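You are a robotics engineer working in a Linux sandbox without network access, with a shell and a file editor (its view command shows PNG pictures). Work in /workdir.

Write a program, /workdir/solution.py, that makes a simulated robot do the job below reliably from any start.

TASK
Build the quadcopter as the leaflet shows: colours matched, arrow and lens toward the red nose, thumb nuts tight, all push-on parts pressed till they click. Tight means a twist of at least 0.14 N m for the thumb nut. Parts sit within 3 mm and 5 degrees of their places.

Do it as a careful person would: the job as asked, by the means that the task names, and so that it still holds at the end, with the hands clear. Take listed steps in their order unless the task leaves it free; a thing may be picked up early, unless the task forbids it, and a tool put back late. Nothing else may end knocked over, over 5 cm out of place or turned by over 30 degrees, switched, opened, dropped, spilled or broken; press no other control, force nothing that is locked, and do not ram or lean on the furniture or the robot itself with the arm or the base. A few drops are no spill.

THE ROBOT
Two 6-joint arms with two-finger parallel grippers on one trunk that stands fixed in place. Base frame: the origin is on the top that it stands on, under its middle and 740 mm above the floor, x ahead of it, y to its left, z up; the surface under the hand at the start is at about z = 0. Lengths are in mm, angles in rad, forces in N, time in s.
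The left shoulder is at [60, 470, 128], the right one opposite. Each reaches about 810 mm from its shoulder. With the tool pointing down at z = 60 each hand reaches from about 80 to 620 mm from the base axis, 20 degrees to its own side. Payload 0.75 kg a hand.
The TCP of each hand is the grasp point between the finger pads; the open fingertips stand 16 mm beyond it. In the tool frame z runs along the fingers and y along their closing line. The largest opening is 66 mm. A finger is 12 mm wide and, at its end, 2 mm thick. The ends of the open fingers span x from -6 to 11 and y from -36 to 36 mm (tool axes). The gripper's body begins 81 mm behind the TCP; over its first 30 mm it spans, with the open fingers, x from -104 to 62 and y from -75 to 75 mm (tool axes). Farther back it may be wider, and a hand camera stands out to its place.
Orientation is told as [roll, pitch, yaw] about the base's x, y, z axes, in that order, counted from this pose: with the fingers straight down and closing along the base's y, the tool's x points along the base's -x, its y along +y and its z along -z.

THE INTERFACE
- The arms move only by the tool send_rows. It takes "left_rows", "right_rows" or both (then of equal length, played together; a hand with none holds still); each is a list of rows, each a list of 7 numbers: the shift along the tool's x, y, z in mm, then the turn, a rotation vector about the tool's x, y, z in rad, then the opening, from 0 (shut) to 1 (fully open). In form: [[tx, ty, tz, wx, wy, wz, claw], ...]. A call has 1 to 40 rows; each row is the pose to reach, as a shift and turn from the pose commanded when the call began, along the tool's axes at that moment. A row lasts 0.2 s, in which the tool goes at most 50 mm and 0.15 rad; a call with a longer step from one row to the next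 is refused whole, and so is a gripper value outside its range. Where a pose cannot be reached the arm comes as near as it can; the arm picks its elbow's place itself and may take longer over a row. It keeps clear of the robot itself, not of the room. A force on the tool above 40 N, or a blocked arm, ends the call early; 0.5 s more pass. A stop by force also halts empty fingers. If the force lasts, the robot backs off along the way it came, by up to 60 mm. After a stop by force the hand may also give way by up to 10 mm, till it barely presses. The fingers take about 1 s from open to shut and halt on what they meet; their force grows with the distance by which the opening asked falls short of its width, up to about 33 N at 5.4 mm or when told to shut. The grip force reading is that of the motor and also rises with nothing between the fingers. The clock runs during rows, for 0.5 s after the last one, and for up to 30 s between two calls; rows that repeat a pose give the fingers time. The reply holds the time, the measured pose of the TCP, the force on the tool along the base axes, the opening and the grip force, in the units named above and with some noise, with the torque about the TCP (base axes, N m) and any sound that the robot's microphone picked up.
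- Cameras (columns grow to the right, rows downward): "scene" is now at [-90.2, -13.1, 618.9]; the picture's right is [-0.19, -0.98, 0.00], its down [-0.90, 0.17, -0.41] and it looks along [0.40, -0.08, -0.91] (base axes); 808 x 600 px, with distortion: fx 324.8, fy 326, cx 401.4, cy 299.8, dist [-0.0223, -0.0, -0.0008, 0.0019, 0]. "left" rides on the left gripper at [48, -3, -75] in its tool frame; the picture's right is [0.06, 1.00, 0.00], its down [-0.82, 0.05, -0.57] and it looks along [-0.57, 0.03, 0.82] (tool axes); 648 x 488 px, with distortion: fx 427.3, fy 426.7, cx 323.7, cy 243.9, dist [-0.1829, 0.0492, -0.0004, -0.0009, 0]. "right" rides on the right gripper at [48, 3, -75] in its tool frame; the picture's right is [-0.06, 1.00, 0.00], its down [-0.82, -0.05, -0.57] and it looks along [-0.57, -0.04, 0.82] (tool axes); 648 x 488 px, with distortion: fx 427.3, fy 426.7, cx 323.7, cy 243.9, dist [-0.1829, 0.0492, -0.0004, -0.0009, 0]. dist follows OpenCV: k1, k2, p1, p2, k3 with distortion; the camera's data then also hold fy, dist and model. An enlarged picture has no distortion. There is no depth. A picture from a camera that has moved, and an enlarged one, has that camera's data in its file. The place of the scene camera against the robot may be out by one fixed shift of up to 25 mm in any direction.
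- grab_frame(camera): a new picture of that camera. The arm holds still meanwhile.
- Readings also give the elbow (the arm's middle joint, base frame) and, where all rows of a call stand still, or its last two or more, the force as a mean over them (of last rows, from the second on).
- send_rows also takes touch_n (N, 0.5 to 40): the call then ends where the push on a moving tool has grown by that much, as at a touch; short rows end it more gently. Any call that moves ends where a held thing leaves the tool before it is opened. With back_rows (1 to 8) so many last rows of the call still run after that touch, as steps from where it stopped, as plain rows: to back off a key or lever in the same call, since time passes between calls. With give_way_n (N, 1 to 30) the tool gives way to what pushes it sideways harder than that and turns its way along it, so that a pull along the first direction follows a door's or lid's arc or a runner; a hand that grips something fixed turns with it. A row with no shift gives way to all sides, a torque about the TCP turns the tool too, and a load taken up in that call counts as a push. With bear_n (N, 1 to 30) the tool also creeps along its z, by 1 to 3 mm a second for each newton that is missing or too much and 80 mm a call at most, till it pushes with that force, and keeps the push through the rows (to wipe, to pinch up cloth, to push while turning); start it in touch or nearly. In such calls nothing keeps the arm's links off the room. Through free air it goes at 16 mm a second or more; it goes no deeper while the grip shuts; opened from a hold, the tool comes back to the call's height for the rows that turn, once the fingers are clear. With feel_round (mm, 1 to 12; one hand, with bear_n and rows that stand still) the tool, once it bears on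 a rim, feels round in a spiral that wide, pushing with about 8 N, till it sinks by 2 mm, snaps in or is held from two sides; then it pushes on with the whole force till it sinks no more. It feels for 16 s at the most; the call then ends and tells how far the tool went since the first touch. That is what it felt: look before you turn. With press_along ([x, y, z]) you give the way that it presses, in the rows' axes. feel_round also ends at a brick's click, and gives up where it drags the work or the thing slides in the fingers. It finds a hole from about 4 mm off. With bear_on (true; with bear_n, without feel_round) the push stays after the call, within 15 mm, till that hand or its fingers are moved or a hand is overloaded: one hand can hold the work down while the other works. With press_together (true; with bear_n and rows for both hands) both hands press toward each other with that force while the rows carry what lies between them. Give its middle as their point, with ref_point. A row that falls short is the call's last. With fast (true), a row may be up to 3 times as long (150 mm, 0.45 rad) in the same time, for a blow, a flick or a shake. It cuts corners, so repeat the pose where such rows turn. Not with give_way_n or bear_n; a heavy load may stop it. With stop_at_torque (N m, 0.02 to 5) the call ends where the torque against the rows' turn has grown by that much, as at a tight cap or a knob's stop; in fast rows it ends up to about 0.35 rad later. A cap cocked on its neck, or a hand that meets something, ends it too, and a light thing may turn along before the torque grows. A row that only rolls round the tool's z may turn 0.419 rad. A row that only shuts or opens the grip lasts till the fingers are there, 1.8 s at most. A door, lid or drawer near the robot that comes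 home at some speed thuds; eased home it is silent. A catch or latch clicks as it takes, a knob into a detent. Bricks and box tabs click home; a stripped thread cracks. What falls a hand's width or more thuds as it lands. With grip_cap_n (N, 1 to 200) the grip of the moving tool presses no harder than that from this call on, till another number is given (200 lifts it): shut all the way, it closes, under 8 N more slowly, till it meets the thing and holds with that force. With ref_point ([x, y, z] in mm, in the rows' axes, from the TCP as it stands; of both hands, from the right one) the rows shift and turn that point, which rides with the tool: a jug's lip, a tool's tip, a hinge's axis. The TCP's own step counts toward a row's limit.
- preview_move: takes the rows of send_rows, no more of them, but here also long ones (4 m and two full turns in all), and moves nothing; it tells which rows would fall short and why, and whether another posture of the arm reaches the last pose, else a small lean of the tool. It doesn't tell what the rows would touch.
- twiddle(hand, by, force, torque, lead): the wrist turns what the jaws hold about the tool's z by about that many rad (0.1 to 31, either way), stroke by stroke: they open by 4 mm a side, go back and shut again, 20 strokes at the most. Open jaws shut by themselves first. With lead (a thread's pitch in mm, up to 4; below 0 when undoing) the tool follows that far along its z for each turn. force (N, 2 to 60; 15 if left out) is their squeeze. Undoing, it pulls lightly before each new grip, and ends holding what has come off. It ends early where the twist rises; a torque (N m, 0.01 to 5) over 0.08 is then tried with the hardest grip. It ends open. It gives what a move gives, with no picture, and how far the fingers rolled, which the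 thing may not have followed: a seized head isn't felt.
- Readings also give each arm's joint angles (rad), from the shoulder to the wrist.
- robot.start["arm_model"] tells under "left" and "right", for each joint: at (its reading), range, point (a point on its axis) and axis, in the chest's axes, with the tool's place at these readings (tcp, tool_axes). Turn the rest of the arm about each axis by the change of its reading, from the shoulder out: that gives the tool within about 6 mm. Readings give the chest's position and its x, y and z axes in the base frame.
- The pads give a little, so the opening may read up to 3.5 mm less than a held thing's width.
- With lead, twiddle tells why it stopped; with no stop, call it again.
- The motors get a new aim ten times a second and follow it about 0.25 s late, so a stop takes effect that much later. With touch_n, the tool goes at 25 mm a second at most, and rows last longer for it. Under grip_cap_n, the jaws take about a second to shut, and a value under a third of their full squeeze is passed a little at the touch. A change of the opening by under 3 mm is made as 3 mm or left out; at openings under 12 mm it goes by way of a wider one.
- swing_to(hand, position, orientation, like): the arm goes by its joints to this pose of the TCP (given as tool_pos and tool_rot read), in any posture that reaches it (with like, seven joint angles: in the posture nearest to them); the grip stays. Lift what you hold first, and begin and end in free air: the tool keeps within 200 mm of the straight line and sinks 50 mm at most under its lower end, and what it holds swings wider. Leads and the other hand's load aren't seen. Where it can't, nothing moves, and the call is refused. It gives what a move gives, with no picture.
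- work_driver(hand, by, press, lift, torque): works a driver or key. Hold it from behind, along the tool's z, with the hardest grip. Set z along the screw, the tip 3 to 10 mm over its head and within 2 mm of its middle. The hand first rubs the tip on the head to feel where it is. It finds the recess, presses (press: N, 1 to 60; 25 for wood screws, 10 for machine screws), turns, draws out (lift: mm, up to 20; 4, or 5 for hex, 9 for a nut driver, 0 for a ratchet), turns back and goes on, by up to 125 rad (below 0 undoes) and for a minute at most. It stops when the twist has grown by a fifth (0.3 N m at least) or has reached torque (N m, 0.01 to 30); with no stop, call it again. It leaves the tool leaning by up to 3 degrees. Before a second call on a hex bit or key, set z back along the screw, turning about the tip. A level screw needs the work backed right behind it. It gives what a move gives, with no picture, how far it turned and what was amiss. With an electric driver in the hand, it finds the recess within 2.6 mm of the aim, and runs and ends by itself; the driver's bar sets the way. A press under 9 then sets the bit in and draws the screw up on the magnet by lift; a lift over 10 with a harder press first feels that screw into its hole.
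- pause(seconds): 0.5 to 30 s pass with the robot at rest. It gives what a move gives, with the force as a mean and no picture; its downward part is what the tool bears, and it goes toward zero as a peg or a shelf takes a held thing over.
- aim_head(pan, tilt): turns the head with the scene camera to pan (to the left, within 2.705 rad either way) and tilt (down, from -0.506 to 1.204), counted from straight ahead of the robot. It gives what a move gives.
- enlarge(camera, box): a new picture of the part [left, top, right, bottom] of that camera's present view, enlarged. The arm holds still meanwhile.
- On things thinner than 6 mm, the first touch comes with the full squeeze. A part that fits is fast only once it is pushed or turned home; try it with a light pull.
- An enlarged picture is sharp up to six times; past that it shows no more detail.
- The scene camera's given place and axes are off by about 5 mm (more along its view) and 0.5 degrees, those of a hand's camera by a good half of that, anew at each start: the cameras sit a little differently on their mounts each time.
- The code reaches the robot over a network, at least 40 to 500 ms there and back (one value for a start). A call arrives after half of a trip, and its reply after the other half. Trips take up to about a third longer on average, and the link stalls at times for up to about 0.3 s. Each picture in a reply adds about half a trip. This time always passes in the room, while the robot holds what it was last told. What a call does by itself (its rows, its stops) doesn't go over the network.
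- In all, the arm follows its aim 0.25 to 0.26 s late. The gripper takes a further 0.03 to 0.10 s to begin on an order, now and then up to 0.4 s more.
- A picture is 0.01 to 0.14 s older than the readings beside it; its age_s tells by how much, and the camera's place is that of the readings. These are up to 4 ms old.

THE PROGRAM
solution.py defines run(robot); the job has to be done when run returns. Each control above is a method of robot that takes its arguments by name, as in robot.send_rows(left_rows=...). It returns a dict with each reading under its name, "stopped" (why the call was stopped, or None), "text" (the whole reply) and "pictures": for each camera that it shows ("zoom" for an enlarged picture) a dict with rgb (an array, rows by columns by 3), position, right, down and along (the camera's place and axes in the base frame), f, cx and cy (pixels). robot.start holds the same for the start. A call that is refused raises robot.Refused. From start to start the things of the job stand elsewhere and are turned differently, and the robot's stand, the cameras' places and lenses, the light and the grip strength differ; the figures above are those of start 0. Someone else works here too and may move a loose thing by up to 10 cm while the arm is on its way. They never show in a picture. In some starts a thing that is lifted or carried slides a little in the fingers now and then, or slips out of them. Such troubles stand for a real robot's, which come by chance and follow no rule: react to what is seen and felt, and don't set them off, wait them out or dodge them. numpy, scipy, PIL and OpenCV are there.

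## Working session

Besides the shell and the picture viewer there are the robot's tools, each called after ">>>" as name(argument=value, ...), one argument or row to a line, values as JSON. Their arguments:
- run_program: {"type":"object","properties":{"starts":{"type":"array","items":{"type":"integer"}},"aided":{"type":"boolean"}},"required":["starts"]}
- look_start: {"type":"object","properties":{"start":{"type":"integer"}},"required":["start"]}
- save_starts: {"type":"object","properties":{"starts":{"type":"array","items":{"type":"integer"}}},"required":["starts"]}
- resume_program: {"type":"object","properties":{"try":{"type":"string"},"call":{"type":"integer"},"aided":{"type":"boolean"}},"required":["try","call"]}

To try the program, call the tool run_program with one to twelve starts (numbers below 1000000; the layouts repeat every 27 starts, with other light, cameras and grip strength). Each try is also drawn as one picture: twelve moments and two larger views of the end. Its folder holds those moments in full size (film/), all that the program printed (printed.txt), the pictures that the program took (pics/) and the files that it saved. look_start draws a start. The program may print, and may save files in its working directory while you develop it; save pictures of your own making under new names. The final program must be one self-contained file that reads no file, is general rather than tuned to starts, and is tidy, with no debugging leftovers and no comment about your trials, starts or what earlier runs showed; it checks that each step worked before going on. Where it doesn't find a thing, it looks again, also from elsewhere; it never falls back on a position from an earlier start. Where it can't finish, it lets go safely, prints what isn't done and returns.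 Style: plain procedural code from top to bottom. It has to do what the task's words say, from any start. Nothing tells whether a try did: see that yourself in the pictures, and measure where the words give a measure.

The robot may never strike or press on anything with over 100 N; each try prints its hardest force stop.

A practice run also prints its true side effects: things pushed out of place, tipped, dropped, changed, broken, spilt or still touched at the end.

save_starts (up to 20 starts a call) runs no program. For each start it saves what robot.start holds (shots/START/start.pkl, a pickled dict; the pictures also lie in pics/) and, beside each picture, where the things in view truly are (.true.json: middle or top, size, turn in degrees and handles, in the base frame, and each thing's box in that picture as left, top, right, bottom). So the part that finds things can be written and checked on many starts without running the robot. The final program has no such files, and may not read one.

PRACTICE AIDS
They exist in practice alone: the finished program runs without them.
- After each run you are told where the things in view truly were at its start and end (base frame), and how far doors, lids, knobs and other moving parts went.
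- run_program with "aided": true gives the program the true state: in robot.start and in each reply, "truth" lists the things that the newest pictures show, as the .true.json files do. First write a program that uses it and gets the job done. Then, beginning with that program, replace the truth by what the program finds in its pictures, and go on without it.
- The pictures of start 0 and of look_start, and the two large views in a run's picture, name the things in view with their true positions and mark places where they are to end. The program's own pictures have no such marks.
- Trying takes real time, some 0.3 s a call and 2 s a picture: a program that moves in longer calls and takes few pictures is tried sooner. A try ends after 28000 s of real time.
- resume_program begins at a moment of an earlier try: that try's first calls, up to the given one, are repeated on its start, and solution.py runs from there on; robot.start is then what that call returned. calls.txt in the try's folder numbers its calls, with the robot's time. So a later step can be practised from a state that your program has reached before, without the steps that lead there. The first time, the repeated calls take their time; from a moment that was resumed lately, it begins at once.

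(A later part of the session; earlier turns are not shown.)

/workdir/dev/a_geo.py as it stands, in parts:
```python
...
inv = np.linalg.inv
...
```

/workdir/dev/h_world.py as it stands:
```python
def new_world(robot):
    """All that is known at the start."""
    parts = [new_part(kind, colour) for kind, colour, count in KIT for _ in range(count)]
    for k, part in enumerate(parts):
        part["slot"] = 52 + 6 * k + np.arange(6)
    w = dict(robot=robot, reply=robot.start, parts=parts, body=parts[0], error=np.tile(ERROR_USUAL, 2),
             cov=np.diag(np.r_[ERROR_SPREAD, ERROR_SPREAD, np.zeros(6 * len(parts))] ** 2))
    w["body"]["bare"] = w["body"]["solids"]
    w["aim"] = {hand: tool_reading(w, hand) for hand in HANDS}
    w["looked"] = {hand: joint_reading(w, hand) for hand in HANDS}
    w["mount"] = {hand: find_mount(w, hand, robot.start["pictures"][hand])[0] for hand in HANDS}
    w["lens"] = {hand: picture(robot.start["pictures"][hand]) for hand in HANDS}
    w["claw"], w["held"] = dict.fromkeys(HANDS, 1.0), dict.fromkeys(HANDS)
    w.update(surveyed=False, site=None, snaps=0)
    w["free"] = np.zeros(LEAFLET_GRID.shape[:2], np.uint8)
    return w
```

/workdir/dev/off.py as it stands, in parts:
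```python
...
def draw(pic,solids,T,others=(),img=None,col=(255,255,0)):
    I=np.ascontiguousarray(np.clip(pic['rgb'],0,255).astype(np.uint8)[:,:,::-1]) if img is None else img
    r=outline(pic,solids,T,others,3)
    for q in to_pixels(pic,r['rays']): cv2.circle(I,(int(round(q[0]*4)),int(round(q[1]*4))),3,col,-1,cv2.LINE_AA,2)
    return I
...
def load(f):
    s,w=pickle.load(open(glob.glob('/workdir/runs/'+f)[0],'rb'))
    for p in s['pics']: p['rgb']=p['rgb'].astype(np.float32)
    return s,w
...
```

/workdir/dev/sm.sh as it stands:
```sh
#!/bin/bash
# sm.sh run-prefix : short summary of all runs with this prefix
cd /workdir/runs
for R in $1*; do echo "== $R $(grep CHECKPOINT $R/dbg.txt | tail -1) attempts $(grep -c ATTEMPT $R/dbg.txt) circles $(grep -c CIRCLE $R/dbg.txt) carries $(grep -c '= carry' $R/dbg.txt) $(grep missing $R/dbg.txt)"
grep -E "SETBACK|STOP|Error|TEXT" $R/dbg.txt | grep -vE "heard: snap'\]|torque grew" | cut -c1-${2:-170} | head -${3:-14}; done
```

```bash
cd /workdir/dev; cat m_main.py; cat off.py v.py
```

```text
# ---------------------------------------------------------------- the job

STEPS = ([("arm", corner) for corner in range(4)] + [("deck", None)] + [("nut", corner) for corner in range(4)]
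         + [(kind, None) for kind in ("controller", "canopy", "battery", "camera", "antenna")]
         + [("propeller", corner) for corner in range(4)])
SETBACKS_PER_STEP = 8


def suits(part, kind, corner):
    return part["kind"] == kind and (kind not in ("arm", "propeller") or part["colour"] == CORNER_COLOURS[corner])


def goals_of(w, part):
    """Where a loose part is to go in the end."""
    step = next(step for step in STEPS if suits(part, *step) and on_seat(w, *step) is None)
    return [w["site"] @ seat for seat in seats(*step)]


def lay_aside(w, part):
    carry(w, part, relay_plans(w, height_maps(w, part), part, goals_of(w, part)))


def prepare_site(w):
    """Has the body stand where both hands can work on it, with nothing else in the way."""
    body = w["body"]
    if body["pose"] is None:
        search(w, body)
    if w["site"] is None:
        w["site"] = choose_site(w)
        say('site', w["site"][:2, 3], np.degrees(yaw_of(w["site"])), site_cost(w["site"]), site_cost(body["pose"]))  #D
    if site_cost(body["pose"]) > site_cost(w["site"]) + (6 if body.get("built") else 1.5):
        for part in lying(w, body):
            if part["pose"] is not None and on_site(w["site"], part):
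                lay_aside(w, part)
        maps = height_maps(w, body)
        carry(w, body, carryings(maps, body, takings(maps, body, body["pose"], True), [w["site"]]))


def fetch(w, kind, corner):
    """Takes a part for this step so that it can go straight to its seat; gives the hand and the part."""
    for _ in range(6):
        loose = [part for part in w["parts"] if part["place"] == "table" and suits(part, kind, corner)]
        if all(part["pose"] is None for part in loose):
            search(w, loose[0])
        blocking = [part for part in lying(w, w["body"]) if on_site(w["body"]["pose"], part) and not suits(part, kind, corner)]
        if blocking:
            lay_aside(w, blocking[0])
            continue
        goals, options = [w["body"]["pose"] @ seat for seat in seats(kind, corner)], []
        for part in [part for part in loose if part["pose"] is not None]:
            maps = height_maps(w, part)
            plans = direct_plans(maps, part, part["pose"], goals)
            options.append((plans[0] if plans else (np.inf,), part, maps))
        plan, part, maps = min(options, key=lambda option: option[0][0] - 20 * on_site(w["body"]["pose"], option[1]))
        if plan[0] > least_cost(maps, part, goals) + 4 or plan[0] == np.inf:
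            detours = relay_plans(w, maps, part, goals)
            if plan[0] == np.inf or detours and detours[0][0] + 3 < plan[0]:
                carry(w, part, detours)
                continue
        cost, hand, hold, goal = plan
        say('===== fetch', name_of(part), corner, round(cost, 1), hand, 'lean', np.degrees(np.arccos(-hold[2, 2])), middle_of(part))  #D
        part.update(corner=corner, ideal=inv(w["body"]["pose"]) @ goal, fast=False)
        pick(w, hand, part, hold)
        return hand, part
    raise Setback(f"no way is found to bring the {kind} to its seat")


def put_on(w, kind, corner):
    """Fetches a part, puts it on its seat and makes it fast if it is to be."""
    hand, part = fetch(w, kind, corner)
    slide_on(w, hand, part, line_up(w, hand, part))
    part.update(place="drone", seat=shift(0, 0, 3 * (kind == "nut")) @ inv(w["body"]["pose"]) @ target_of(w, part))
    w["held"][hand] = None
    rebuild_drone(w)
    if kind == "nut":
        screw_down(w, hand, part)
    elif kind in ("arm", "deck"):
        push_home(w, hand, TIP, (3,), 3)
    else:
        part["fast"] = push_home(w, hand, TIP, (9, 13, 17, 20, 23, 26), 3)
    let_go(w, hand, 45)
    check_seat(w, hand, part)
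    part["fast"] |= kind in ("arm", "deck")


def do_step(w, kind, corner):
    """Does what is left of a step."""
    if not w["surveyed"]:
        survey(w)
    prepare_site(w)
    part = on_seat(w, kind, corner)
    if part is None:
        put_on(w, kind, corner)
    elif kind == "nut":
        hand = hover_over(w, part, 21, NUT_OPENING, ROUND)
        grip_nut_anew(w, hand, part)
        screw_down(w, hand, part)
        let_go(w, hand, 45)
    elif kind in ("arm", "deck"):
        hover_over(w, part, 50, FULL_OPENING, ROUND)
        part["fast"] = True
    else:
        press_from_above(w, part)


def recover(w):
    """After a setback: gets both hands free and clear of the work."""
    for hand in HANDS:
        part, tool = w["held"][hand], true_tool(w, hand)
        if part:
            w["held"][hand] = None
            set_jaws(w, hand, 0)
            if w["reply"][hand + "_opening"] > 3:
                w["held"][hand] = part
                sink(w, hand, TIP, 25 * UP, 3)
            else:
                lose(part, apply(tool @ part["grip"], part["middle"]))
        if not w["held"][hand] and tool[2, 3] < 110:
            let_go(w, hand, 70)
        bend_elbow(w, hand)
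    for hand in HANDS:
        if w["held"][hand]:
            put_back(w, hand, w["held"][hand])


def put_back(w, hand, part):
    """Lays a held part on a free spot."""
    if part is w["body"]:
        goals = [w["site"]]
    else:
        if w["body"]["pose"] is None:
            search(w, w["body"])
        tool = true_tool(w, hand)
        goals = [goal for spot in free_spots(w, height_maps(w), part, tool[:3, 3], [hand], tool) for goal in layings(part, spot)]
    plans = carryings(height_maps(w), part, [(0, hand, inv(part["grip"]))], goals)
    if not plans:
        raise Setback(f"no place is found to lay down the {name_of(part)}")
    make_room_for(w, hand)
    set_down(w, hand, part, plans[0][3])


def is_done(w, kind, corner):
    part = on_seat(w, kind, corner)
    return part is not None and part["fast"]


def build(w):
    """Takes the steps in their order; stops at one that fails again and again."""
    for kind, corner in STEPS:
        setbacks, shaken = 0, False
        while not is_done(w, kind, corner) or shaken:
            try:
                if shaken:
                    recover(w)
                    shaken = False
                else:
                    do_step(w, kind, corner)
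            except (Setback, w["robot"].Refused) as trouble:
                print(f"{kind}: {trouble}")
                say('SETBACK', kind, corner, trouble)  #D
                checkpoint(w, 'setback')  #D
                setbacks, shaken = setbacks + 1, True
                if setbacks > SETBACKS_PER_STEP:
                    return
        checkpoint(w, f'{kind}{corner}')  #D


def finish(w):
    """Frees and parks the hands and tells what is not done."""
    for hand in HANDS:
        try:
            if w["held"][hand]:
                recover(w)
            park(w, hand)
        except (Setback, w["robot"].Refused) as trouble:
            print(trouble)
    undone = [kind for kind, corner in STEPS if not is_done(w, kind, corner)]
    print("Not done: " + ", ".join(undone) if undone else "The quadcopter is built.")


import sys; sys.path.insert(0,"/workdir/dev")
import pickle,glob,time,json
exec(''.join(open('/workdir/dev/'+f).read() for f in ('a_geo.py','b_solid.py','c_colour.py','c_see.py','d_kin.py','e_parts.py','f_find.py','g_map.py','h_world.py','i_move.py','j_plan.py','k_act.py','l_fit.py','l_nut.py','m_main.py','dbg.py')))
from mont import mont
np.set_printoptions(precision=2,suppress=True,linewidth=170)
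def camT(p):
    T=np.eye(4); R=np.array([p['right'],p['down'],p['along']]).T; u,_,v=np.linalg.svd(R); T[:3,:3]=u@v; T[:3,3]=p['position']; return T
def toolT(r,h):
    T=np.eye(4); T[:3,:3]=Rotation.from_euler('xyz',r[h+'_tool_rot']).as_matrix()@np.diag([-1.,1,-1]); T[:3,3]=r[h+'_tool_pos']; return T
def draw(pic,solids,T,others=(),img=None,col=(255,255,0)):
    I=np.ascontiguousarray(np.clip(pic['rgb'],0,255).astype(np.uint8)[:,:,::-1]) if img is None else img
    r=outline(pic,solids,T,others,3)
    for q in to_pixels(pic,r['rays']): cv2.circle(I,(int(round(q[0]*4)),int(round(q[1]*4))),3,col,-1,cv2.LINE_AA,2)
    return I
NAMES={'drone body':'body','motor arm':'arm','top deck':'deck','flight controller':'controller','canopy':'canopy','battery pack':'battery','drone camera':'camera','antenna':'antenna','propeller':'propeller','thumb nut':'nut'}
def truth_of(L):
    out=[]
    for e in L:
        for t in e['truth'] or []:
            if t['name'] in NAMES and not any(o['name']==t['name'] and np.hypot(*np.subtract(o['centre'],t['centre'])[:2])<3 for o in out): out.append(t)
    return out
def mounts(L):
    M={}
    for e in L[:2]:
        h=e['cam']; a=picture(e['pic']); a['gain']=white_balance(a['rgb']); N=inv(camT(e['pic']))@toolT(e['r'],h)
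        T,q,n,_=fit([a],np.eye(4),fingers(66,'black'),N,[3,3,3,.004,.004,.004],(),(40,25,14,6,3)); M[h]=inv(T)
    return M
def shot_of(e,M):
    h=e['cam']; a=picture(e['pic']); a['gain']=white_balance(a['rgb']); tool=toolT(e['r'],h)
    F=fingers(e['r'][h+'_opening'])
    return dict(pics=[a],camera=tool@M[h],hidden=hidden_pixels(a,[(F,inv(M[h]))]),tool=tool,others=[(F,tool)])
PARTS=[new_part(k,c) for k,c,n in KIT]

def load(f):
    s,w=pickle.load(open(glob.glob('/workdir/runs/'+f)[0],'rb'))
    for p in s['pics']: p['rgb']=p['rgb'].astype(np.float32)
    return s,w
def say(*a): print(*[np.round(x, 2) if isinstance(x, (float, np.floating)) else x for x in a])
import sys,glob,cv2,numpy as np,os
# v.py RUN pat [pat...] : stack debug pictures
run=sorted(glob.glob(f'/workdir/runs/{sys.argv[1]}*'))[-1]
F=[f for p in sys.argv[2:] for f in sorted(glob.glob(f'{run}/d*{p}*.jpg'))]
I=[]
for f in F:
    a=cv2.imread(f)
    if a.shape[1]<1296: a=np.hstack([a,a*0])
    a=cv2.resize(a,None,fx=.7,fy=.7,interpolation=cv2.INTER_AREA) if len(F)>2 else a
    cv2.putText(a,os.path.basename(f),(4,16),0,.55,(0,0,0),3); cv2.putText(a,os.path.basename(f),(4,16),0,.55,(255,255,255),1); I.append(a)
c=2 if len(I)>2 else 1
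while len(I)%c: I.append(I[0]*0)
cv2.imwrite('/tmp/m.png',np.vstack([np.hstack(I[i:i+c]) for i in range(0,len(I),c)]))
```

```bash
cd /workdir/dev; ./sm.sh 043 150 9; ls ../runs/043_start10 | head -80 | tr '\n' ' '
```

```text
== 043_start10 [480] CHECKPOINT setback cpu 52 real 375 attempts 5 circles 1 carries 2 [30] missing []
[315] SETBACK deck None the drone is not where it was
[334] SETBACK deck None the deck lies otherwise than it did
[339] SETBACK deck None the deck lies otherwise than it did
[360] SETBACK deck None the drone is not where it was
[378] SETBACK deck None the deck lies otherwise than it did
[383] SETBACK deck None the deck lies otherwise than it did
[405] SETBACK deck None the drone is not where it was
[443] SETBACK deck None the drone is not where it was
[480] SETBACK deck None the drone is not where it was
== 043_start11 [1601] CHECKPOINT propeller3 cpu 102 real 1426 attempts 22 circles 5 carries 5 [30] missing []
[416] SETBACK nut 0 the nut is not where it was
[421] SETBACK nut 0 the nut is not where it was
[1360] SETBACK antenna None the antenna is not made out in the fingers
== 043_start12 [1226] CHECKPOINT setback cpu 88 real 955 attempts 21 circles 10 carries 2 [30] missing []
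[317] SETBACK deck None the deck is not where it was
[323] SETBACK deck None the deck is not where it was
[447] SETBACK deck None the deck does not go onto its seat
[913] send_rows TEXT None ["right hand out of reach, approached as far as the arm can: row 1 (row 1: the arm would meet the robot's body; short by 9.0
[913] SETBACK nut 3 the right arm's move was cut short
[1224] SETBACK antenna None no way is found to move the antenna
[1226] SETBACK antenna None no way is found to move the antenna
[1226] SETBACK antenna None no way is found to move the antenna
[1226] SETBACK antenna None no way is found to move the antenna
== 043_start13 [1299] CHECKPOINT propeller3 cpu 87 real 1039 attempts 18 circles 0 carries 4 [28] missing []
[253] SETBACK deck None the deck is not where it was
[258] SETBACK deck None the deck is not where it was
== 043_start14 [492] CHECKPOINT setback cpu 45 real 312 attempts 6 circles 2 carries 4 [30] missing ['antenna']
[439] SETBACK deck None the drone is not where it was
[457] SETBACK deck None the deck lies otherwise than it did
[462] SETBACK deck None the deck is not where it was
[467] SETBACK deck None the deck is not where it was
[472] SETBACK deck None the deck is not where it was
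[477] SETBACK deck None the deck is not where it was
[482] SETBACK deck None the deck is not where it was
[487] SETBACK deck None the deck is not where it was
[492] SETBACK deck None the deck is not where it was
== 043_start15 [910] CHECKPOINT setback cpu 60 real 704 attempts 8 circles 0 carries 4 [30] missing []
[908] SETBACK nut 3 no way is found to move the antenna
[910] SETBACK nut 3 no way is found to move the antenna
[910] SETBACK nut 3 no way is found to move the antenna
[910] SETBACK nut 3 no way is found to move the antenna
[910] SETBACK nut 3 no way is found to move the antenna
[910] SETBACK nut 3 no way is found to move the antenna
[910] SETBACK nut 3 no way is found to move the antenna
[910] SETBACK nut 3 no way is found to move the antenna
[910] SETBACK nut 3 no way is found to move the antenna
== 043_start8 [1157] CHECKPOINT setback cpu 106 real 1016 attempts 9 circles 1 carries 0 [30] missing []
[295] SETBACK nut 0 the nut is not where it was
[300] SETBACK nut 0 the nut is not where it was
[834] SETBACK nut 3 the nut is nowhere to be seen
[876] SETBACK nut 3 the nut is nowhere to be seen
[918] SETBACK nut 3 the nut is nowhere to be seen
[960] SETBACK nut 3 the nut is nowhere to be seen
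[1002] SETBACK nut 3 the nut is nowhere to be seen
[1044] SETBACK nut 3 the nut is nowhere to be seen
[1086] SETBACK nut 3 the nut is nowhere to be seen
== 043_start9 [882] CHECKPOINT setback cpu 71 real 717 attempts 8 circles 0 carries 11 [30] missing []
[865] send_rows TEXT stopped in row 3 (left hand): the arm was blocked; the commanded pose is now the measured one ["left hand out of reach, approache
[865]    STOP left [93.1, 51.0, 151.8] [0.042, -0.785, 0.736] [-0.5, -9.0, 2.2] [1.696, 0.639, 0.0, 1.066, -0.503, 2.053, 2.356] rows 6
[865] SETBACK nut 3 the left arm's move was cut short
[867] send_rows TEXT None ["left hand out of reach, approached as far as the arm can: row 17 (row 17: the arm would meet the robot's body; short by 5.
[867] SETBACK nut 3 the left arm's move was cut short
[869] send_rows TEXT None ["left hand out of reach, approached as far as the arm can: row 18 (row 18: the arm would meet the robot's body; short by 15
[869] SETBACK nut 3 the left arm's move was cut short
[870] send_rows TEXT None ["left hand out of reach, approached as far as the arm can: row 1 (row 1: the arm would meet the robot's body; short by 11.0
[870] SETBACK nut 3 the left arm's move was cut short
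calls.txt ck0030_survey.pkl ck0133_arm0.pkl ck0197_arm1.pkl ck0247_arm2.pkl ck0294_arm3.pkl ck0315_setback.pkl ck0334_setback.pkl ck0339_setback.pkl ck0360_setback.pkl ck0378_setback.pkl ck0383_setback.pkl ck0405_setback.pkl ck0443_setback.pkl ck0480_setback.pkl d0005_lookout.jpg d0007_lookout.jpg d0009_lookout.jpg d0011_lookout.jpg d0013_lookout.jpg d0015_lookout.jpg d0020_lookout.jpg d0022_lookout.jpg d0024_lookout.jpg d0026_lookout.jpg d0028_lookout.jpg d0030_lookout.jpg d0035_look1.jpg d0039_look2.jpg d0047_held.jpg d0058_down.jpg d0062_look1.jpg d0066_look2.jpg d0073_held.jpg d0085_down.jpg d0090_look1.jpg d0094_look2.jpg d0104_held.jpg d0106_seat.jpg d0110_seat.jpg d0133_check.jpg d0137_look1.jpg d0141_look2.jpg d0151_held.jpg d0153_seat.jpg d0157_seat.jpg d0173_seat.jpg d0197_check.jpg d0200_look1.jpg d0204_look2.jpg d0216_held.jpg d0219_seat.jpg d0223_seat.jpg d0247_check.jpg d0250_look1.jpg d0254_look2.jpg d0262_held.jpg d0265_seat.jpg d0269_seat.jpg d0294_check.jpg d0298_look1.jpg d0302_look2.jpg d0308_held.jpg d0311_seat.jpg d0321_lookout.jpg d0334_down.jpg d0339_look1.jpg d0344_look1.jpg d0348_look2.jpg d0354_held.jpg d0356_seat.jpg d0366_lookout.jpg d0378_down.jpg d0383_look1.jpg d0388_look1.jpg d0392_look2.jpg d0399_held.jpg d0401_seat.jpg d0411_lookout.jpg d0424_down.jpg 
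```

```bash
cd /workdir/dev; grep -nE "fetch deck" ../runs/043_start10/dbg.txt | head; awk '/fetch deck/{f=1} f' ../runs/043_start10/dbg.txt | head -70 | cut -c1-180
```

```text
164:[294] ===== fetch deck None 0.0 left lean 0.0 [458.03 352.5    7.01]
184:[336] ===== fetch deck None 0.0 left lean 0.0 [385.69 478.28   7.01]
188:[341] ===== fetch deck None 0.0 left lean 0.0 [350.84 478.76   7.03]
208:[380] ===== fetch deck None 0.0 left lean 0.0 [384.66 456.77   7.  ]
212:[385] ===== fetch deck None 0.0 left lean 0.0 [350.32 457.3    7.03]
231:[424] ===== fetch deck None 0.0 left lean 0.0 [351.02 456.99   7.01]
250:[461] ===== fetch deck None 0.0 left lean 0.0 [352.7  482.95   7.  ]
[294] ===== fetch deck None 0.0 left lean 0.0 [458.03 352.5    7.01]
[298]   match deck [(0.32, 118)]
[298]   observe deck 0.73 [-0.31  0.43  0.5  -0.27 -0.27 -0.11]
[302]   observe deck 0.71 [-0.12  0.07  0.47 -0.23 -0.01 -0.16]
[305] closed 34.5 32.9 [-0.25 -0.38 -0.2   0.16  0.2   0.11]
[308] grip deck q 0.6 1 change [0.12 0.04 0.08 0.01 0.86 0.05] open 34.5
[311] grip deck q 0.63 1 change [ 0.02 -0.   -0.1   0.27 -0.21 -0.  ] open 34.5
[311]   observe body 0.7 [-0.22 -0.16  0.07  0.4   0.06  0.45]
[311] seat moved [-0.16 -0.2   0.06  0.1   0.02  0.29]
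[315] grip deck q 0.69 1 change [-0.07 -0.01  0.06  0.1  -0.23  0.01] open 34.5
[315]   observe body 0.0 [ 0.  0.  0.  0. -0.  0.]
[315]   match body [(0.0, 3)]
[315]   observe body 0.03 [-1.36 -1.12 -0.04  0.01  0.   -0.48]
[315] SETBACK deck None the drone is not where it was
[315] CHECKPOINT setback cpu 33 real 246
[321]   match body [(0.38, -1)]
[325] grip deck q 0.54 1 change [ 0.1   0.06 -0.04 -0.29  0.53 -0.09] open 34.5
[334]   match deck [(0.17, 0), (0.19, 179)]
[334] SETBACK deck None the deck lies otherwise than it did
[334] CHECKPOINT setback cpu 35 real 263
[336] ===== fetch deck None 0.0 left lean 0.0 [385.69 478.28   7.01]
[339]   match deck [(0.34, 0), (0.24, 179)]
[339] SETBACK deck None the deck lies otherwise than it did
[339] CHECKPOINT setback cpu 36 real 266
[341] ===== fetch deck None 0.0 left lean 0.0 [350.84 478.76   7.03]
[344]   match deck [(0.31, 0), (0.2, 179)]
[344]   observe deck 0.76 [ 0.1  -0.22  0.53 -0.47  0.33  0.02]
[348]   observe deck 0.73 [-0.43  0.03  0.38 -0.37 -0.18  0.1 ]
[351] closed 34.5 33.3 [ 0.17  1.5   0.22 -0.01  0.03  0.5 ]
[354] grip deck q 0.57 1 change [ 0.17  0.09  0.1   0.06  0.19 -0.06] open 34.5
[356] grip deck q 0.66 1 change [-0.04 -0.03 -0.04  0.09 -0.2   0.06] open 34.5
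[356]   observe body 0.72 [-0.3   0.59  0.2   0.2   0.02  0.26]
[356] seat moved [-0.22  0.55  0.11  0.1   0.02  0.19]
[360] grip deck q 0.68 1 change [-0.05 -0.01  0.08  0.11 -0.12 -0.  ] open 34.5
[360]   observe body 0.0 [ 0.  0.  0. -0.  0. -0.]
[360]   match body [(0.0, 0)]
[360]   observe body 0.02 [-2.14  0.11 -0.05 -0.   -0.02 -0.01]
[360] SETBACK deck None the drone is not where it was
[360] CHECKPOINT setback cpu 38 real 279
[366]   match body [(0.39, -1)]
[370] grip deck q 0.61 1 change [ 0.05  0.04 -0.02 -0.21  0.32 -0.08] open 34.5
[378]   match deck [(0.19, 0), (0.19, 179)]
[378] SETBACK deck None the deck lies otherwise than it did
[378] CHECKPOINT setback cpu 40 real 296
[380] ===== fetch deck None 0.0 left lean 0.0 [384.66 456.77   7.  ]
[383]   match deck [(0.34, 0), (0.24, 179)]
[383] SETBACK deck None the deck lies otherwise than it did
[383] CHECKPOINT setback cpu 41 real 299
[385] ===== fetch deck None 0.0 left lean 0.0 [350.32 457.3    7.03]
[388]   match deck [(0.32, 0), (0.21, 179)]
[388]   observe deck 0.76 [-0.28 -0.03  0.59 -0.34  0.4   0.01]
[392]   observe deck 0.73 [-0.38 -0.1   0.41 -0.35 -0.05  0.04]
[396] closed 34.5 33.2 [-0.78 -0.84  0.41 -0.2  -0.22  0.21]
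[399] grip deck q 0.65 1 change [ 0.13  0.06 -0.09  0.06  0.27 -0.41] open 34.5
[401] grip deck q 0.65 1 change [-0.06 -0.03 -0.05  0.11 -0.25  0.06] open 34.5
[401]   observe body 0.66 [-0.16  0.67  0.17  0.27 -0.06  0.21]
[401] seat moved [-0.12  0.62  0.1   0.13 -0.04  0.14]
[405] grip deck q 0.72 1 change [-0.03 -0.01  0.07  0.07 -0.07  0.01] open 34.5
[405]   observe body 0.0 [ 0.  0.  0.  0. -0.  0.]
[405]   match body [(0.0, 3)]
[405]   observe body 0.02 [-2.16 -1.89 -0.06  0.01 -0.01  0.06]
[405] SETBACK deck None the drone is not where it was
[405] CHECKPOINT setback cpu 43 real 313
[411]   match body [(0.36, -1)]
[415] grip deck q 0.62 1 change [ 0.07  0.06 -0.01 -0.2   0.4  -0.02] open 34.5
[424]   match deck [(0.27, 0), (0.19, 179)]
[424]   observe deck 0.74 [ 0.18 -3.26  0.2  -0.65  0.15 -0.09]
[424] ===== fetch deck None 0.0 left lean 0.0 [351.02 456.99   7.01]
[427]   match deck [(0.33, 0), (0.21, 179)]
[427]   observe deck 0.76 [ 0.2  -0.11  0.73 -0.35  0.26 -0.03]
```

```bash
cd /workdir/dev; cat > /tmp/t.py <<'E'
exec(open('/workdir/dev/off.py').read())
s,w=load('043_start10/s0315*')
V=inv(s['camera']); held=w['held'][s['hand']]
ims=[]
for pic in s['pics']:
    ims.append(cv2.resize(draw(pic,w['body']['solids'],V@w['body']['pose'],[(held['solids'],V@s['tool']@held['grip']),(s['jaws'],V@s['tool'])]),(648,488)))
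a=cv2.imread('/workdir/runs/043_start10/d0311_seat.jpg')
b=cv2.imread('/workdir/runs/043_start10/d0334_down.jpg')
cv2.imwrite('/tmp/m.png',np.vstack([np.hstack(ims),np.hstack([a[:,:648],b[:,:648]])]))
E
python /tmp/t.py
```

```text
(no output)
```

View /tmp/m.png

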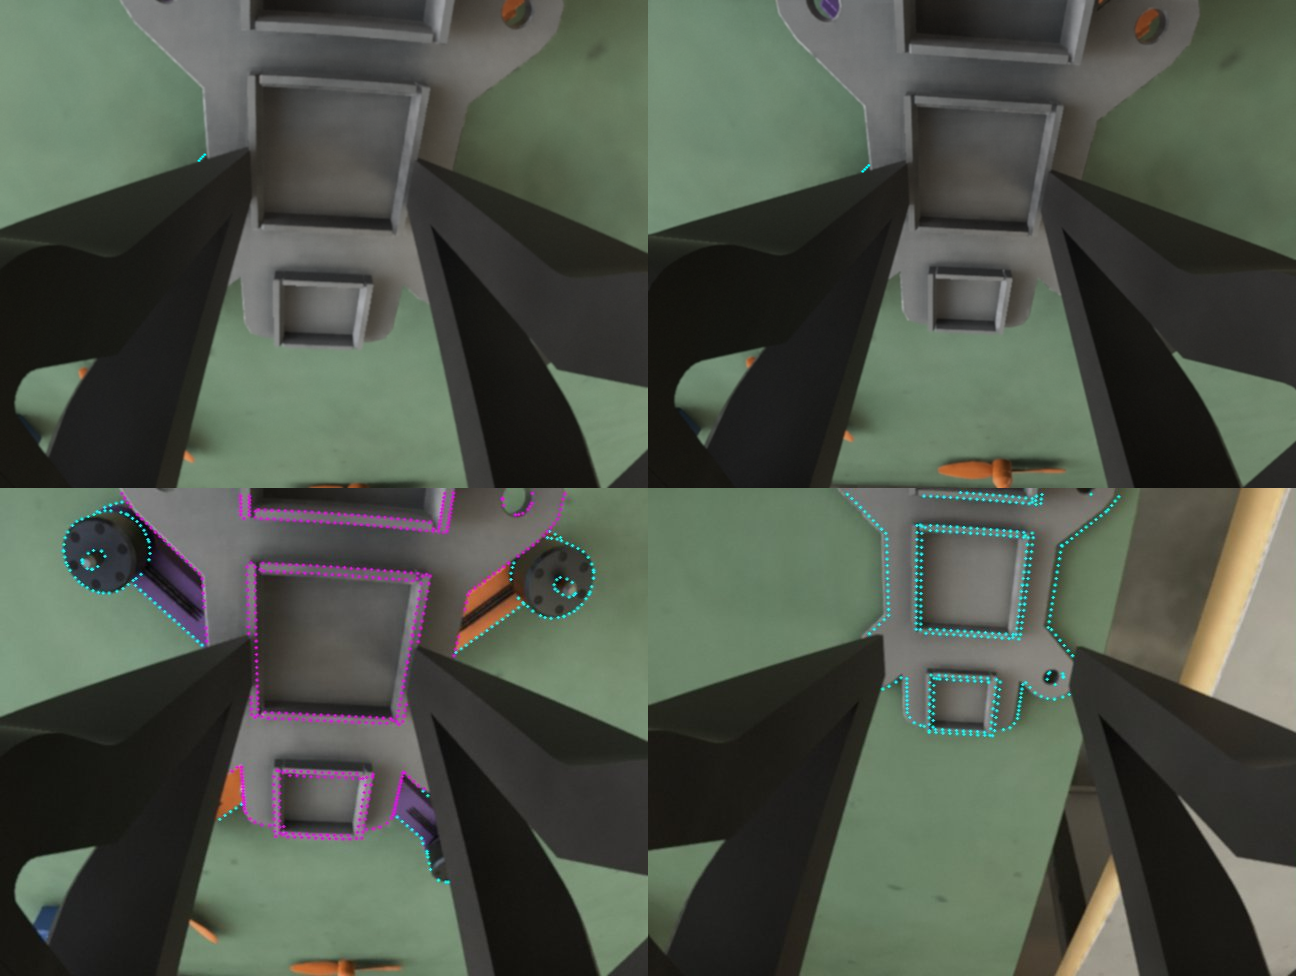

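```bash
cd /workdir/runs; for r in 043_start8 043_start9 043_start11 043_start12 043_start13 043_start14 043_start15; do echo == $r; awk '/fetch deck/{f=1} /CHECKPOINT deck/{f=0} f' $r/dbg.txt | grep -E "observe body|ATTEMPT|CIRCLE|CHECK |SETBACK|at mouth" | cut -c1-120 | head -16; done
```

```text
== 043_start8
[261]   observe body 0.77 [ 0.41  0.3   0.84 -0.07  0.19  0.24]
[265]   observe body 0.3 [-0.55 -0.49 -0.1   0.03  0.05  0.35]
[269] at mouth [ 0.45 -0.12  0.21 -0.34 -0.19 -0.12]
[279] ATTEMPT deck (0, 0) height -0.09
[286]   observe body 0.61 [ 0.48 -0.79 -0.27 -0.23 -0.13 -0.29]
[286] CHECK deck False q 0.71 off seat [-0.07  0.02 -0.07  0.52  0.45  0.06]
== 043_start9
[278]   observe body 0.69 [ 0.22  0.35 -1.32 -0.33  1.06  0.46]
[282]   observe body 0.7 [-0.37  0.02  0.98  0.42 -0.16 -0.38]
[288] at mouth [ 0.45 -0.06 -0.16 -0.03  0.05  0.16]
[299] ATTEMPT deck (0, 0) height -0.74
[306]   observe body 0.65 [-0.47  0.55 -0.52 -0.24  0.02 -0.14]
[306] CHECK deck False q 0.7 off seat [-0.32  0.01 -0.3  -0.35 -0.1  -0.01]
== 043_start11
[383]   observe body 0.66 [ 0.09 -0.17  0.28  0.18 -0.03 -0.09]
[387]   observe body 0.46 [ 0.51  0.14  0.16 -0.07 -0.03  0.09]
[391] at mouth [-0.3  -0.08  0.34 -0.21 -0.07 -0.23]
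[402] ATTEMPT deck (0, 0) height -0.41
[409]   observe body 0.58 [ 0.35 -0.17 -0.66 -0.63  0.33 -0.39]
[409] CHECK deck False q 0.69 off seat [ 0.06 -0.02 -0.2  -0.72  0.34 -0.1 ]
== 043_start12
[317] SETBACK deck None the deck is not where it was
[323] SETBACK deck None the deck is not where it was
[350]   observe body 0.56 [-1.81  0.22 -0.51  0.89 -1.86  2.42]
[350]   observe body 0.6 [-1.46  1.22 -0.77  0.87 -1.75  0.38]
[354]   observe body 0.65 [-0.32 -0.38  0.08  0.   -0.01  0.23]
[359] at mouth [-0.48  0.55  0.1   0.33  0.33 -0.11]
[364]    CIRCLE [ 0.46 -3.36 13.19]
[367] ATTEMPT deck (0, 0) height 12.43
[370]   observe body 0.95 [ 0.54  0.35 -0.59  0.14 -0.1  -0.17]
[377]    CIRCLE [ 0.15 -2.08 13.7 ]
[381] ATTEMPT deck (0, 0) height 12.5
[384]   observe body 0.8 [ 0.67 -0.77 -0.03 -0.    0.01 -0.9 ]
[390]    CIRCLE [ 0.98  0.14 13.86]
[394] ATTEMPT deck (1, 1) height 12.32
[397]   observe body 0.45 [-0.39  0.42  0.01 -0.   -0.    0.06]
[405]    CIRCLE [ 0.02 -4.01 13.46]
== 043_start13
[253] SETBACK deck None the deck is not where it was
[258] SETBACK deck None the deck is not where it was
[282]   observe body 0.64 [ 0.62 -0.81  0.63 -0.17 -0.38 -0.59]
[286]   observe body 0.75 [-0.26  0.25  0.14 -0.03  0.   -0.05]
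[289] at mouth [0.18 0.58 0.37 0.21 0.07 0.  ]
[300] ATTEMPT deck (0, 0) height -0.69
[307]   observe body 0.62 [-0.19 -0.01 -0.29  0.34 -0.31  0.07]
[307] CHECK deck False q 0.71 off seat [ 0.11 -0.01 -0.02  0.42  0.25 -0.04]
== 043_start14
[435]   observe body 0.75 [ 0.57 -0.33  0.69 -0.08  0.23 -0.24]
[439]   observe body 0.02 [ 0.05 -0.06  0.01  0.    0.   -0.01]
[439]   observe body 0.04 [-0.53  1.83 -0.06 -0.01 -0.01 -0.56]
[439] SETBACK deck None the drone is not where it was
[457] SETBACK deck None the deck lies otherwise than it did
[462] SETBACK deck None the deck is not where it was
[467] SETBACK deck None the deck is not where it was
[472] SETBACK deck None the deck is not where it was
[477] SETBACK deck None the deck is not where it was
[482] SETBACK deck None the deck is not where it was
[487] SETBACK deck None the deck is not where it was
[492] SETBACK deck None the deck is not where it was
== 043_start15
[364]   observe body 0.83 [ 0.18 -0.17  0.57 -0.32  0.13 -0.03]
[368]   observe body 0.93 [-0.41  0.65 -0.62 -0.11  0.29 -0.21]
[376] at mouth [ 0.82  0.21  0.05 -0.23 -0.09  0.06]
[392] ATTEMPT deck (0, 0) height 1.06
[399]   observe body 0.62 [-1.5   1.59  0.33  0.16  0.26  0.3 ]
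[399] CHECK deck False q 0.75 off seat [-0.06 -0.02  0.12 -0.19  0.09 -0.  ]
```

```bash
cd /workdir/dev; python v.py 043_start12 0350_seat 0354_seat 0370_seat 0384_seat; awk '/fetch deck/{f=1} /CHECKPOINT deck/{f=0} f' ../runs/043_start12/dbg.txt | grep -vE "lower|nudge" | cut -c1-150 | head -90
```

```text
[309] ===== fetch deck None 0.0 left lean 0.0 [479.8  312.88   6.99]
[313]   match deck [(0.39, -173), (0.3, 6)]
[313]   observe deck 0.7 [-0.86  0.17  1.19 -0.45 -0.23 -0.15]
[317]   observe deck 0.02 [-0.52  0.26  0.07 -0.03 -0.02  0.12]
[317] SETBACK deck None the deck is not where it was
[317] CHECKPOINT setback cpu 30 real 216
[319] ===== fetch deck None 0.2 left lean 0.0 [479.04 313.13   7.03]
[323]   match deck [(0.01, -178)]
[323] SETBACK deck None the deck is not where it was
[323] CHECKPOINT setback cpu 31 real 220
[330] ===== fetch deck None 0.7 left lean 9.74 [404.03 342.98   7.  ]
[333]   match deck [(0.39, -172), (0.25, 7)]
[333]   observe deck 0.77 [ 0.17 -0.16  0.9  -0.47 -0.38 -0.19]
[337]   observe deck 0.67 [ 0.02  0.3   0.83 -0.5  -0.29  0.05]
[343] closed 34.6 32.9 [ 0.03 -0.02  0.02 -0.15 -0.2   0.27]
[346] grip deck q 0.58 1 change [ 0.09  0.09 -0.1  -0.2   0.41 -0.01] open 34.6
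[350] grip deck q 0.63 15 change [ 0.03 -0.08 -0.41  0.43 -0.44 -0.09] open 34.6
[350]   observe body 0.56 [-1.81  0.22 -0.51  0.89 -1.86  2.42]
[350]   match body [(0.07, 86)]
[350]   observe body 0.6 [-1.46  1.22 -0.77  0.87 -1.75  0.38]
[350] seat moved [-1.57 -0.3  -0.63  0.37 -0.46  2.38]
[354] grip deck q 0.69 15 change [ 0.03 -0.01  0.23 -0.    0.11 -0.  ] open 34.6
[354]   observe body 0.65 [-0.32 -0.38  0.08  0.   -0.01  0.23]
[354] seat moved [-0.26 -0.38  0.02 -0.   -0.    0.18]
[359] at mouth [-0.48  0.55  0.1   0.33  0.33 -0.11]
[364]    CIRCLE [ 0.46 -3.36 13.19]
[367] ATTEMPT deck (0, 0) height 12.43
[370] grip deck q 0.68 1 change [ 0.17  0.03 -0.16 -0.1   1.36 -0.02] open 34.6
[370]   observe body 0.95 [ 0.54  0.35 -0.59  0.14 -0.1  -0.17]
[370] seat moved [ 0.56  0.48 -0.1   0.01 -0.01  0.07]
[377]    CIRCLE [ 0.15 -2.08 13.7 ]
[381] ATTEMPT deck (0, 0) height 12.5
[384] grip deck q 0.69 1 change [ 0.14  0.05 -0.2  -0.23  0.99  0.1 ] open 34.6
[384]   observe body 0.8 [ 0.67 -0.77 -0.03 -0.    0.01 -0.9 ]
[384] seat moved [ 0.47 -0.53 -0.02  0.   -0.   -0.64]
[390]    CIRCLE [ 0.98  0.14 13.86]
[394] ATTEMPT deck (1, 1) height 12.32
[397] grip deck q 0.69 1 change [ 0.09 -0.02 -0.1   0.14  1.04  0.03] open 34.6
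[397]   observe body 0.45 [-0.39  0.42  0.01 -0.   -0.    0.06]
[397] seat moved [-0.28  0.32  0.    0.    0.   -0.07]
[405]    CIRCLE [ 0.02 -4.01 13.46]
[409] ATTEMPT deck (-1, -1) height 12.61
[412] grip deck q 0.68 1 change [-0.    0.06 -0.21 -0.22  0.06  0.18] open 34.6
[412]   observe body 0.95 [-1.26  0.35  0.01  0.01 -0.01  0.67]
[412] seat moved [-1.21  0.35  0.    0.    0.    0.65]
[422]    CIRCLE [-2.55 -3.37 12.77]
[425] ATTEMPT deck (1, -1) height 12.66
[428] grip deck q 0.69 1 change [ 0.04  0.01 -0.14  0.    0.4   0.12] open 34.6
[428]   observe body 0.9 [ 1.71 -0.01 -0.59  0.38  0.05 -0.85]
[428] seat moved [ 1.71 -0.17 -0.51  0.08 -0.03 -0.86]
[436]    CIRCLE [-0.45 -0.56 14.27]
[440] ATTEMPT deck (-1, 1) height 13.33
[443] grip deck q 0.67 1 change [ 0.06  0.01 -0.12 -0.03  0.59  0.06] open 34.6
[443]   observe body 0.0 [ 0.  0.  0.  0. -0. -0.]
[443]   match body [(0.01, 91)]
[443]   observe body 0.34 [ 0.12 -1.74  0.14 -0.08 -0.01 -0.87]
[443] seat moved [-6.48  2.81  0.05 -0.21  0.16  4.72]
[447] SETBACK deck None the deck does not go onto its seat
[447] CHECKPOINT setback cpu 42 real 315
[451] grip deck q 0.6 1 change [-0.06 -0.02  0.01  0.15  0.01 -0.04] open 34.6
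[460]   match deck [(0.2, 0)]
[460]   observe deck 0.74 [ 0.01  2.21  1.28 -0.71  0.47  0.47]
[460] ===== fetch deck None 0.0 left lean 0.0 [151.2  221.49   7.05]
[464]   match deck [(0.37, 0)]
[464]   observe deck 0.68 [ 0.26 -0.1   0.99 -0.44  0.06  0.03]
[468]   observe deck 0.63 [ 0.33  0.29  0.44 -0.3   0.16  0.05]
[471] closed 34.6 32.7 [-0.42 -0.14  0.58  0.05 -0.01  0.01]
[474] grip deck q 0.54 1 change [-0.17  0.12  0.08 -0.15 -0.   -0.22] open 34.6
[476] grip deck q 0.58 1 change [ 0.1  -0.03 -0.07  0.15  0.12 -0.08] open 34.6
[476]   observe body 0.48 [ 4.47  1.19 -2.86  0.14 -1.96 -3.58]
[476]   match body [(0.05, 85)]
[476]   observe body 0.57 [-0.04  0.27 -0.01  0.71  0.3  -0.02]
[476] seat moved [ 7.99 -3.18 -0.02  0.48  0.18 -5.48]
[480] grip deck q 0.6 1 change [-0.12  0.02  0.12 -0.04 -0.07  0.05] open 34.6
[480]   observe body 0.7 [-0.64  2.41  1.23  1.14 -0.06 -0.29]
[480] seat moved [-0.05  1.37  0.72  0.06 -0.05  0.06]
[487] at mouth [ 0.31  0.6  -0.17 -0.08 -0.1  -0.02]
[493]    CIRCLE [ 1.1  -3.18 12.61]
[497] ATTEMPT deck (0, 0) height 11.32
[500] grip deck q 0.6 1 change [-0.04 -0.02  0.05  0.05  0.21  0.14] open 34.6
[500]   observe body 0.74 [-0.53  0.77  0.73  0.61  0.59 -0.29]
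[500] seat moved [-0.48  0.45  0.51  0.05  0.02 -0.21]
[515] ATTEMPT deck (0, 0) height -1.04
[516]    pressed 3 0.01 [3.6, -10.5, 9.5]
[522]   observe body 0.59 [-0.26 -0.41 -0.8  -0.48 -0.49 -0.12]
[522] CHECK deck False q 0.72 off seat [-0.19  0.02 -0.59 -0.42  0.44  0.04]
```

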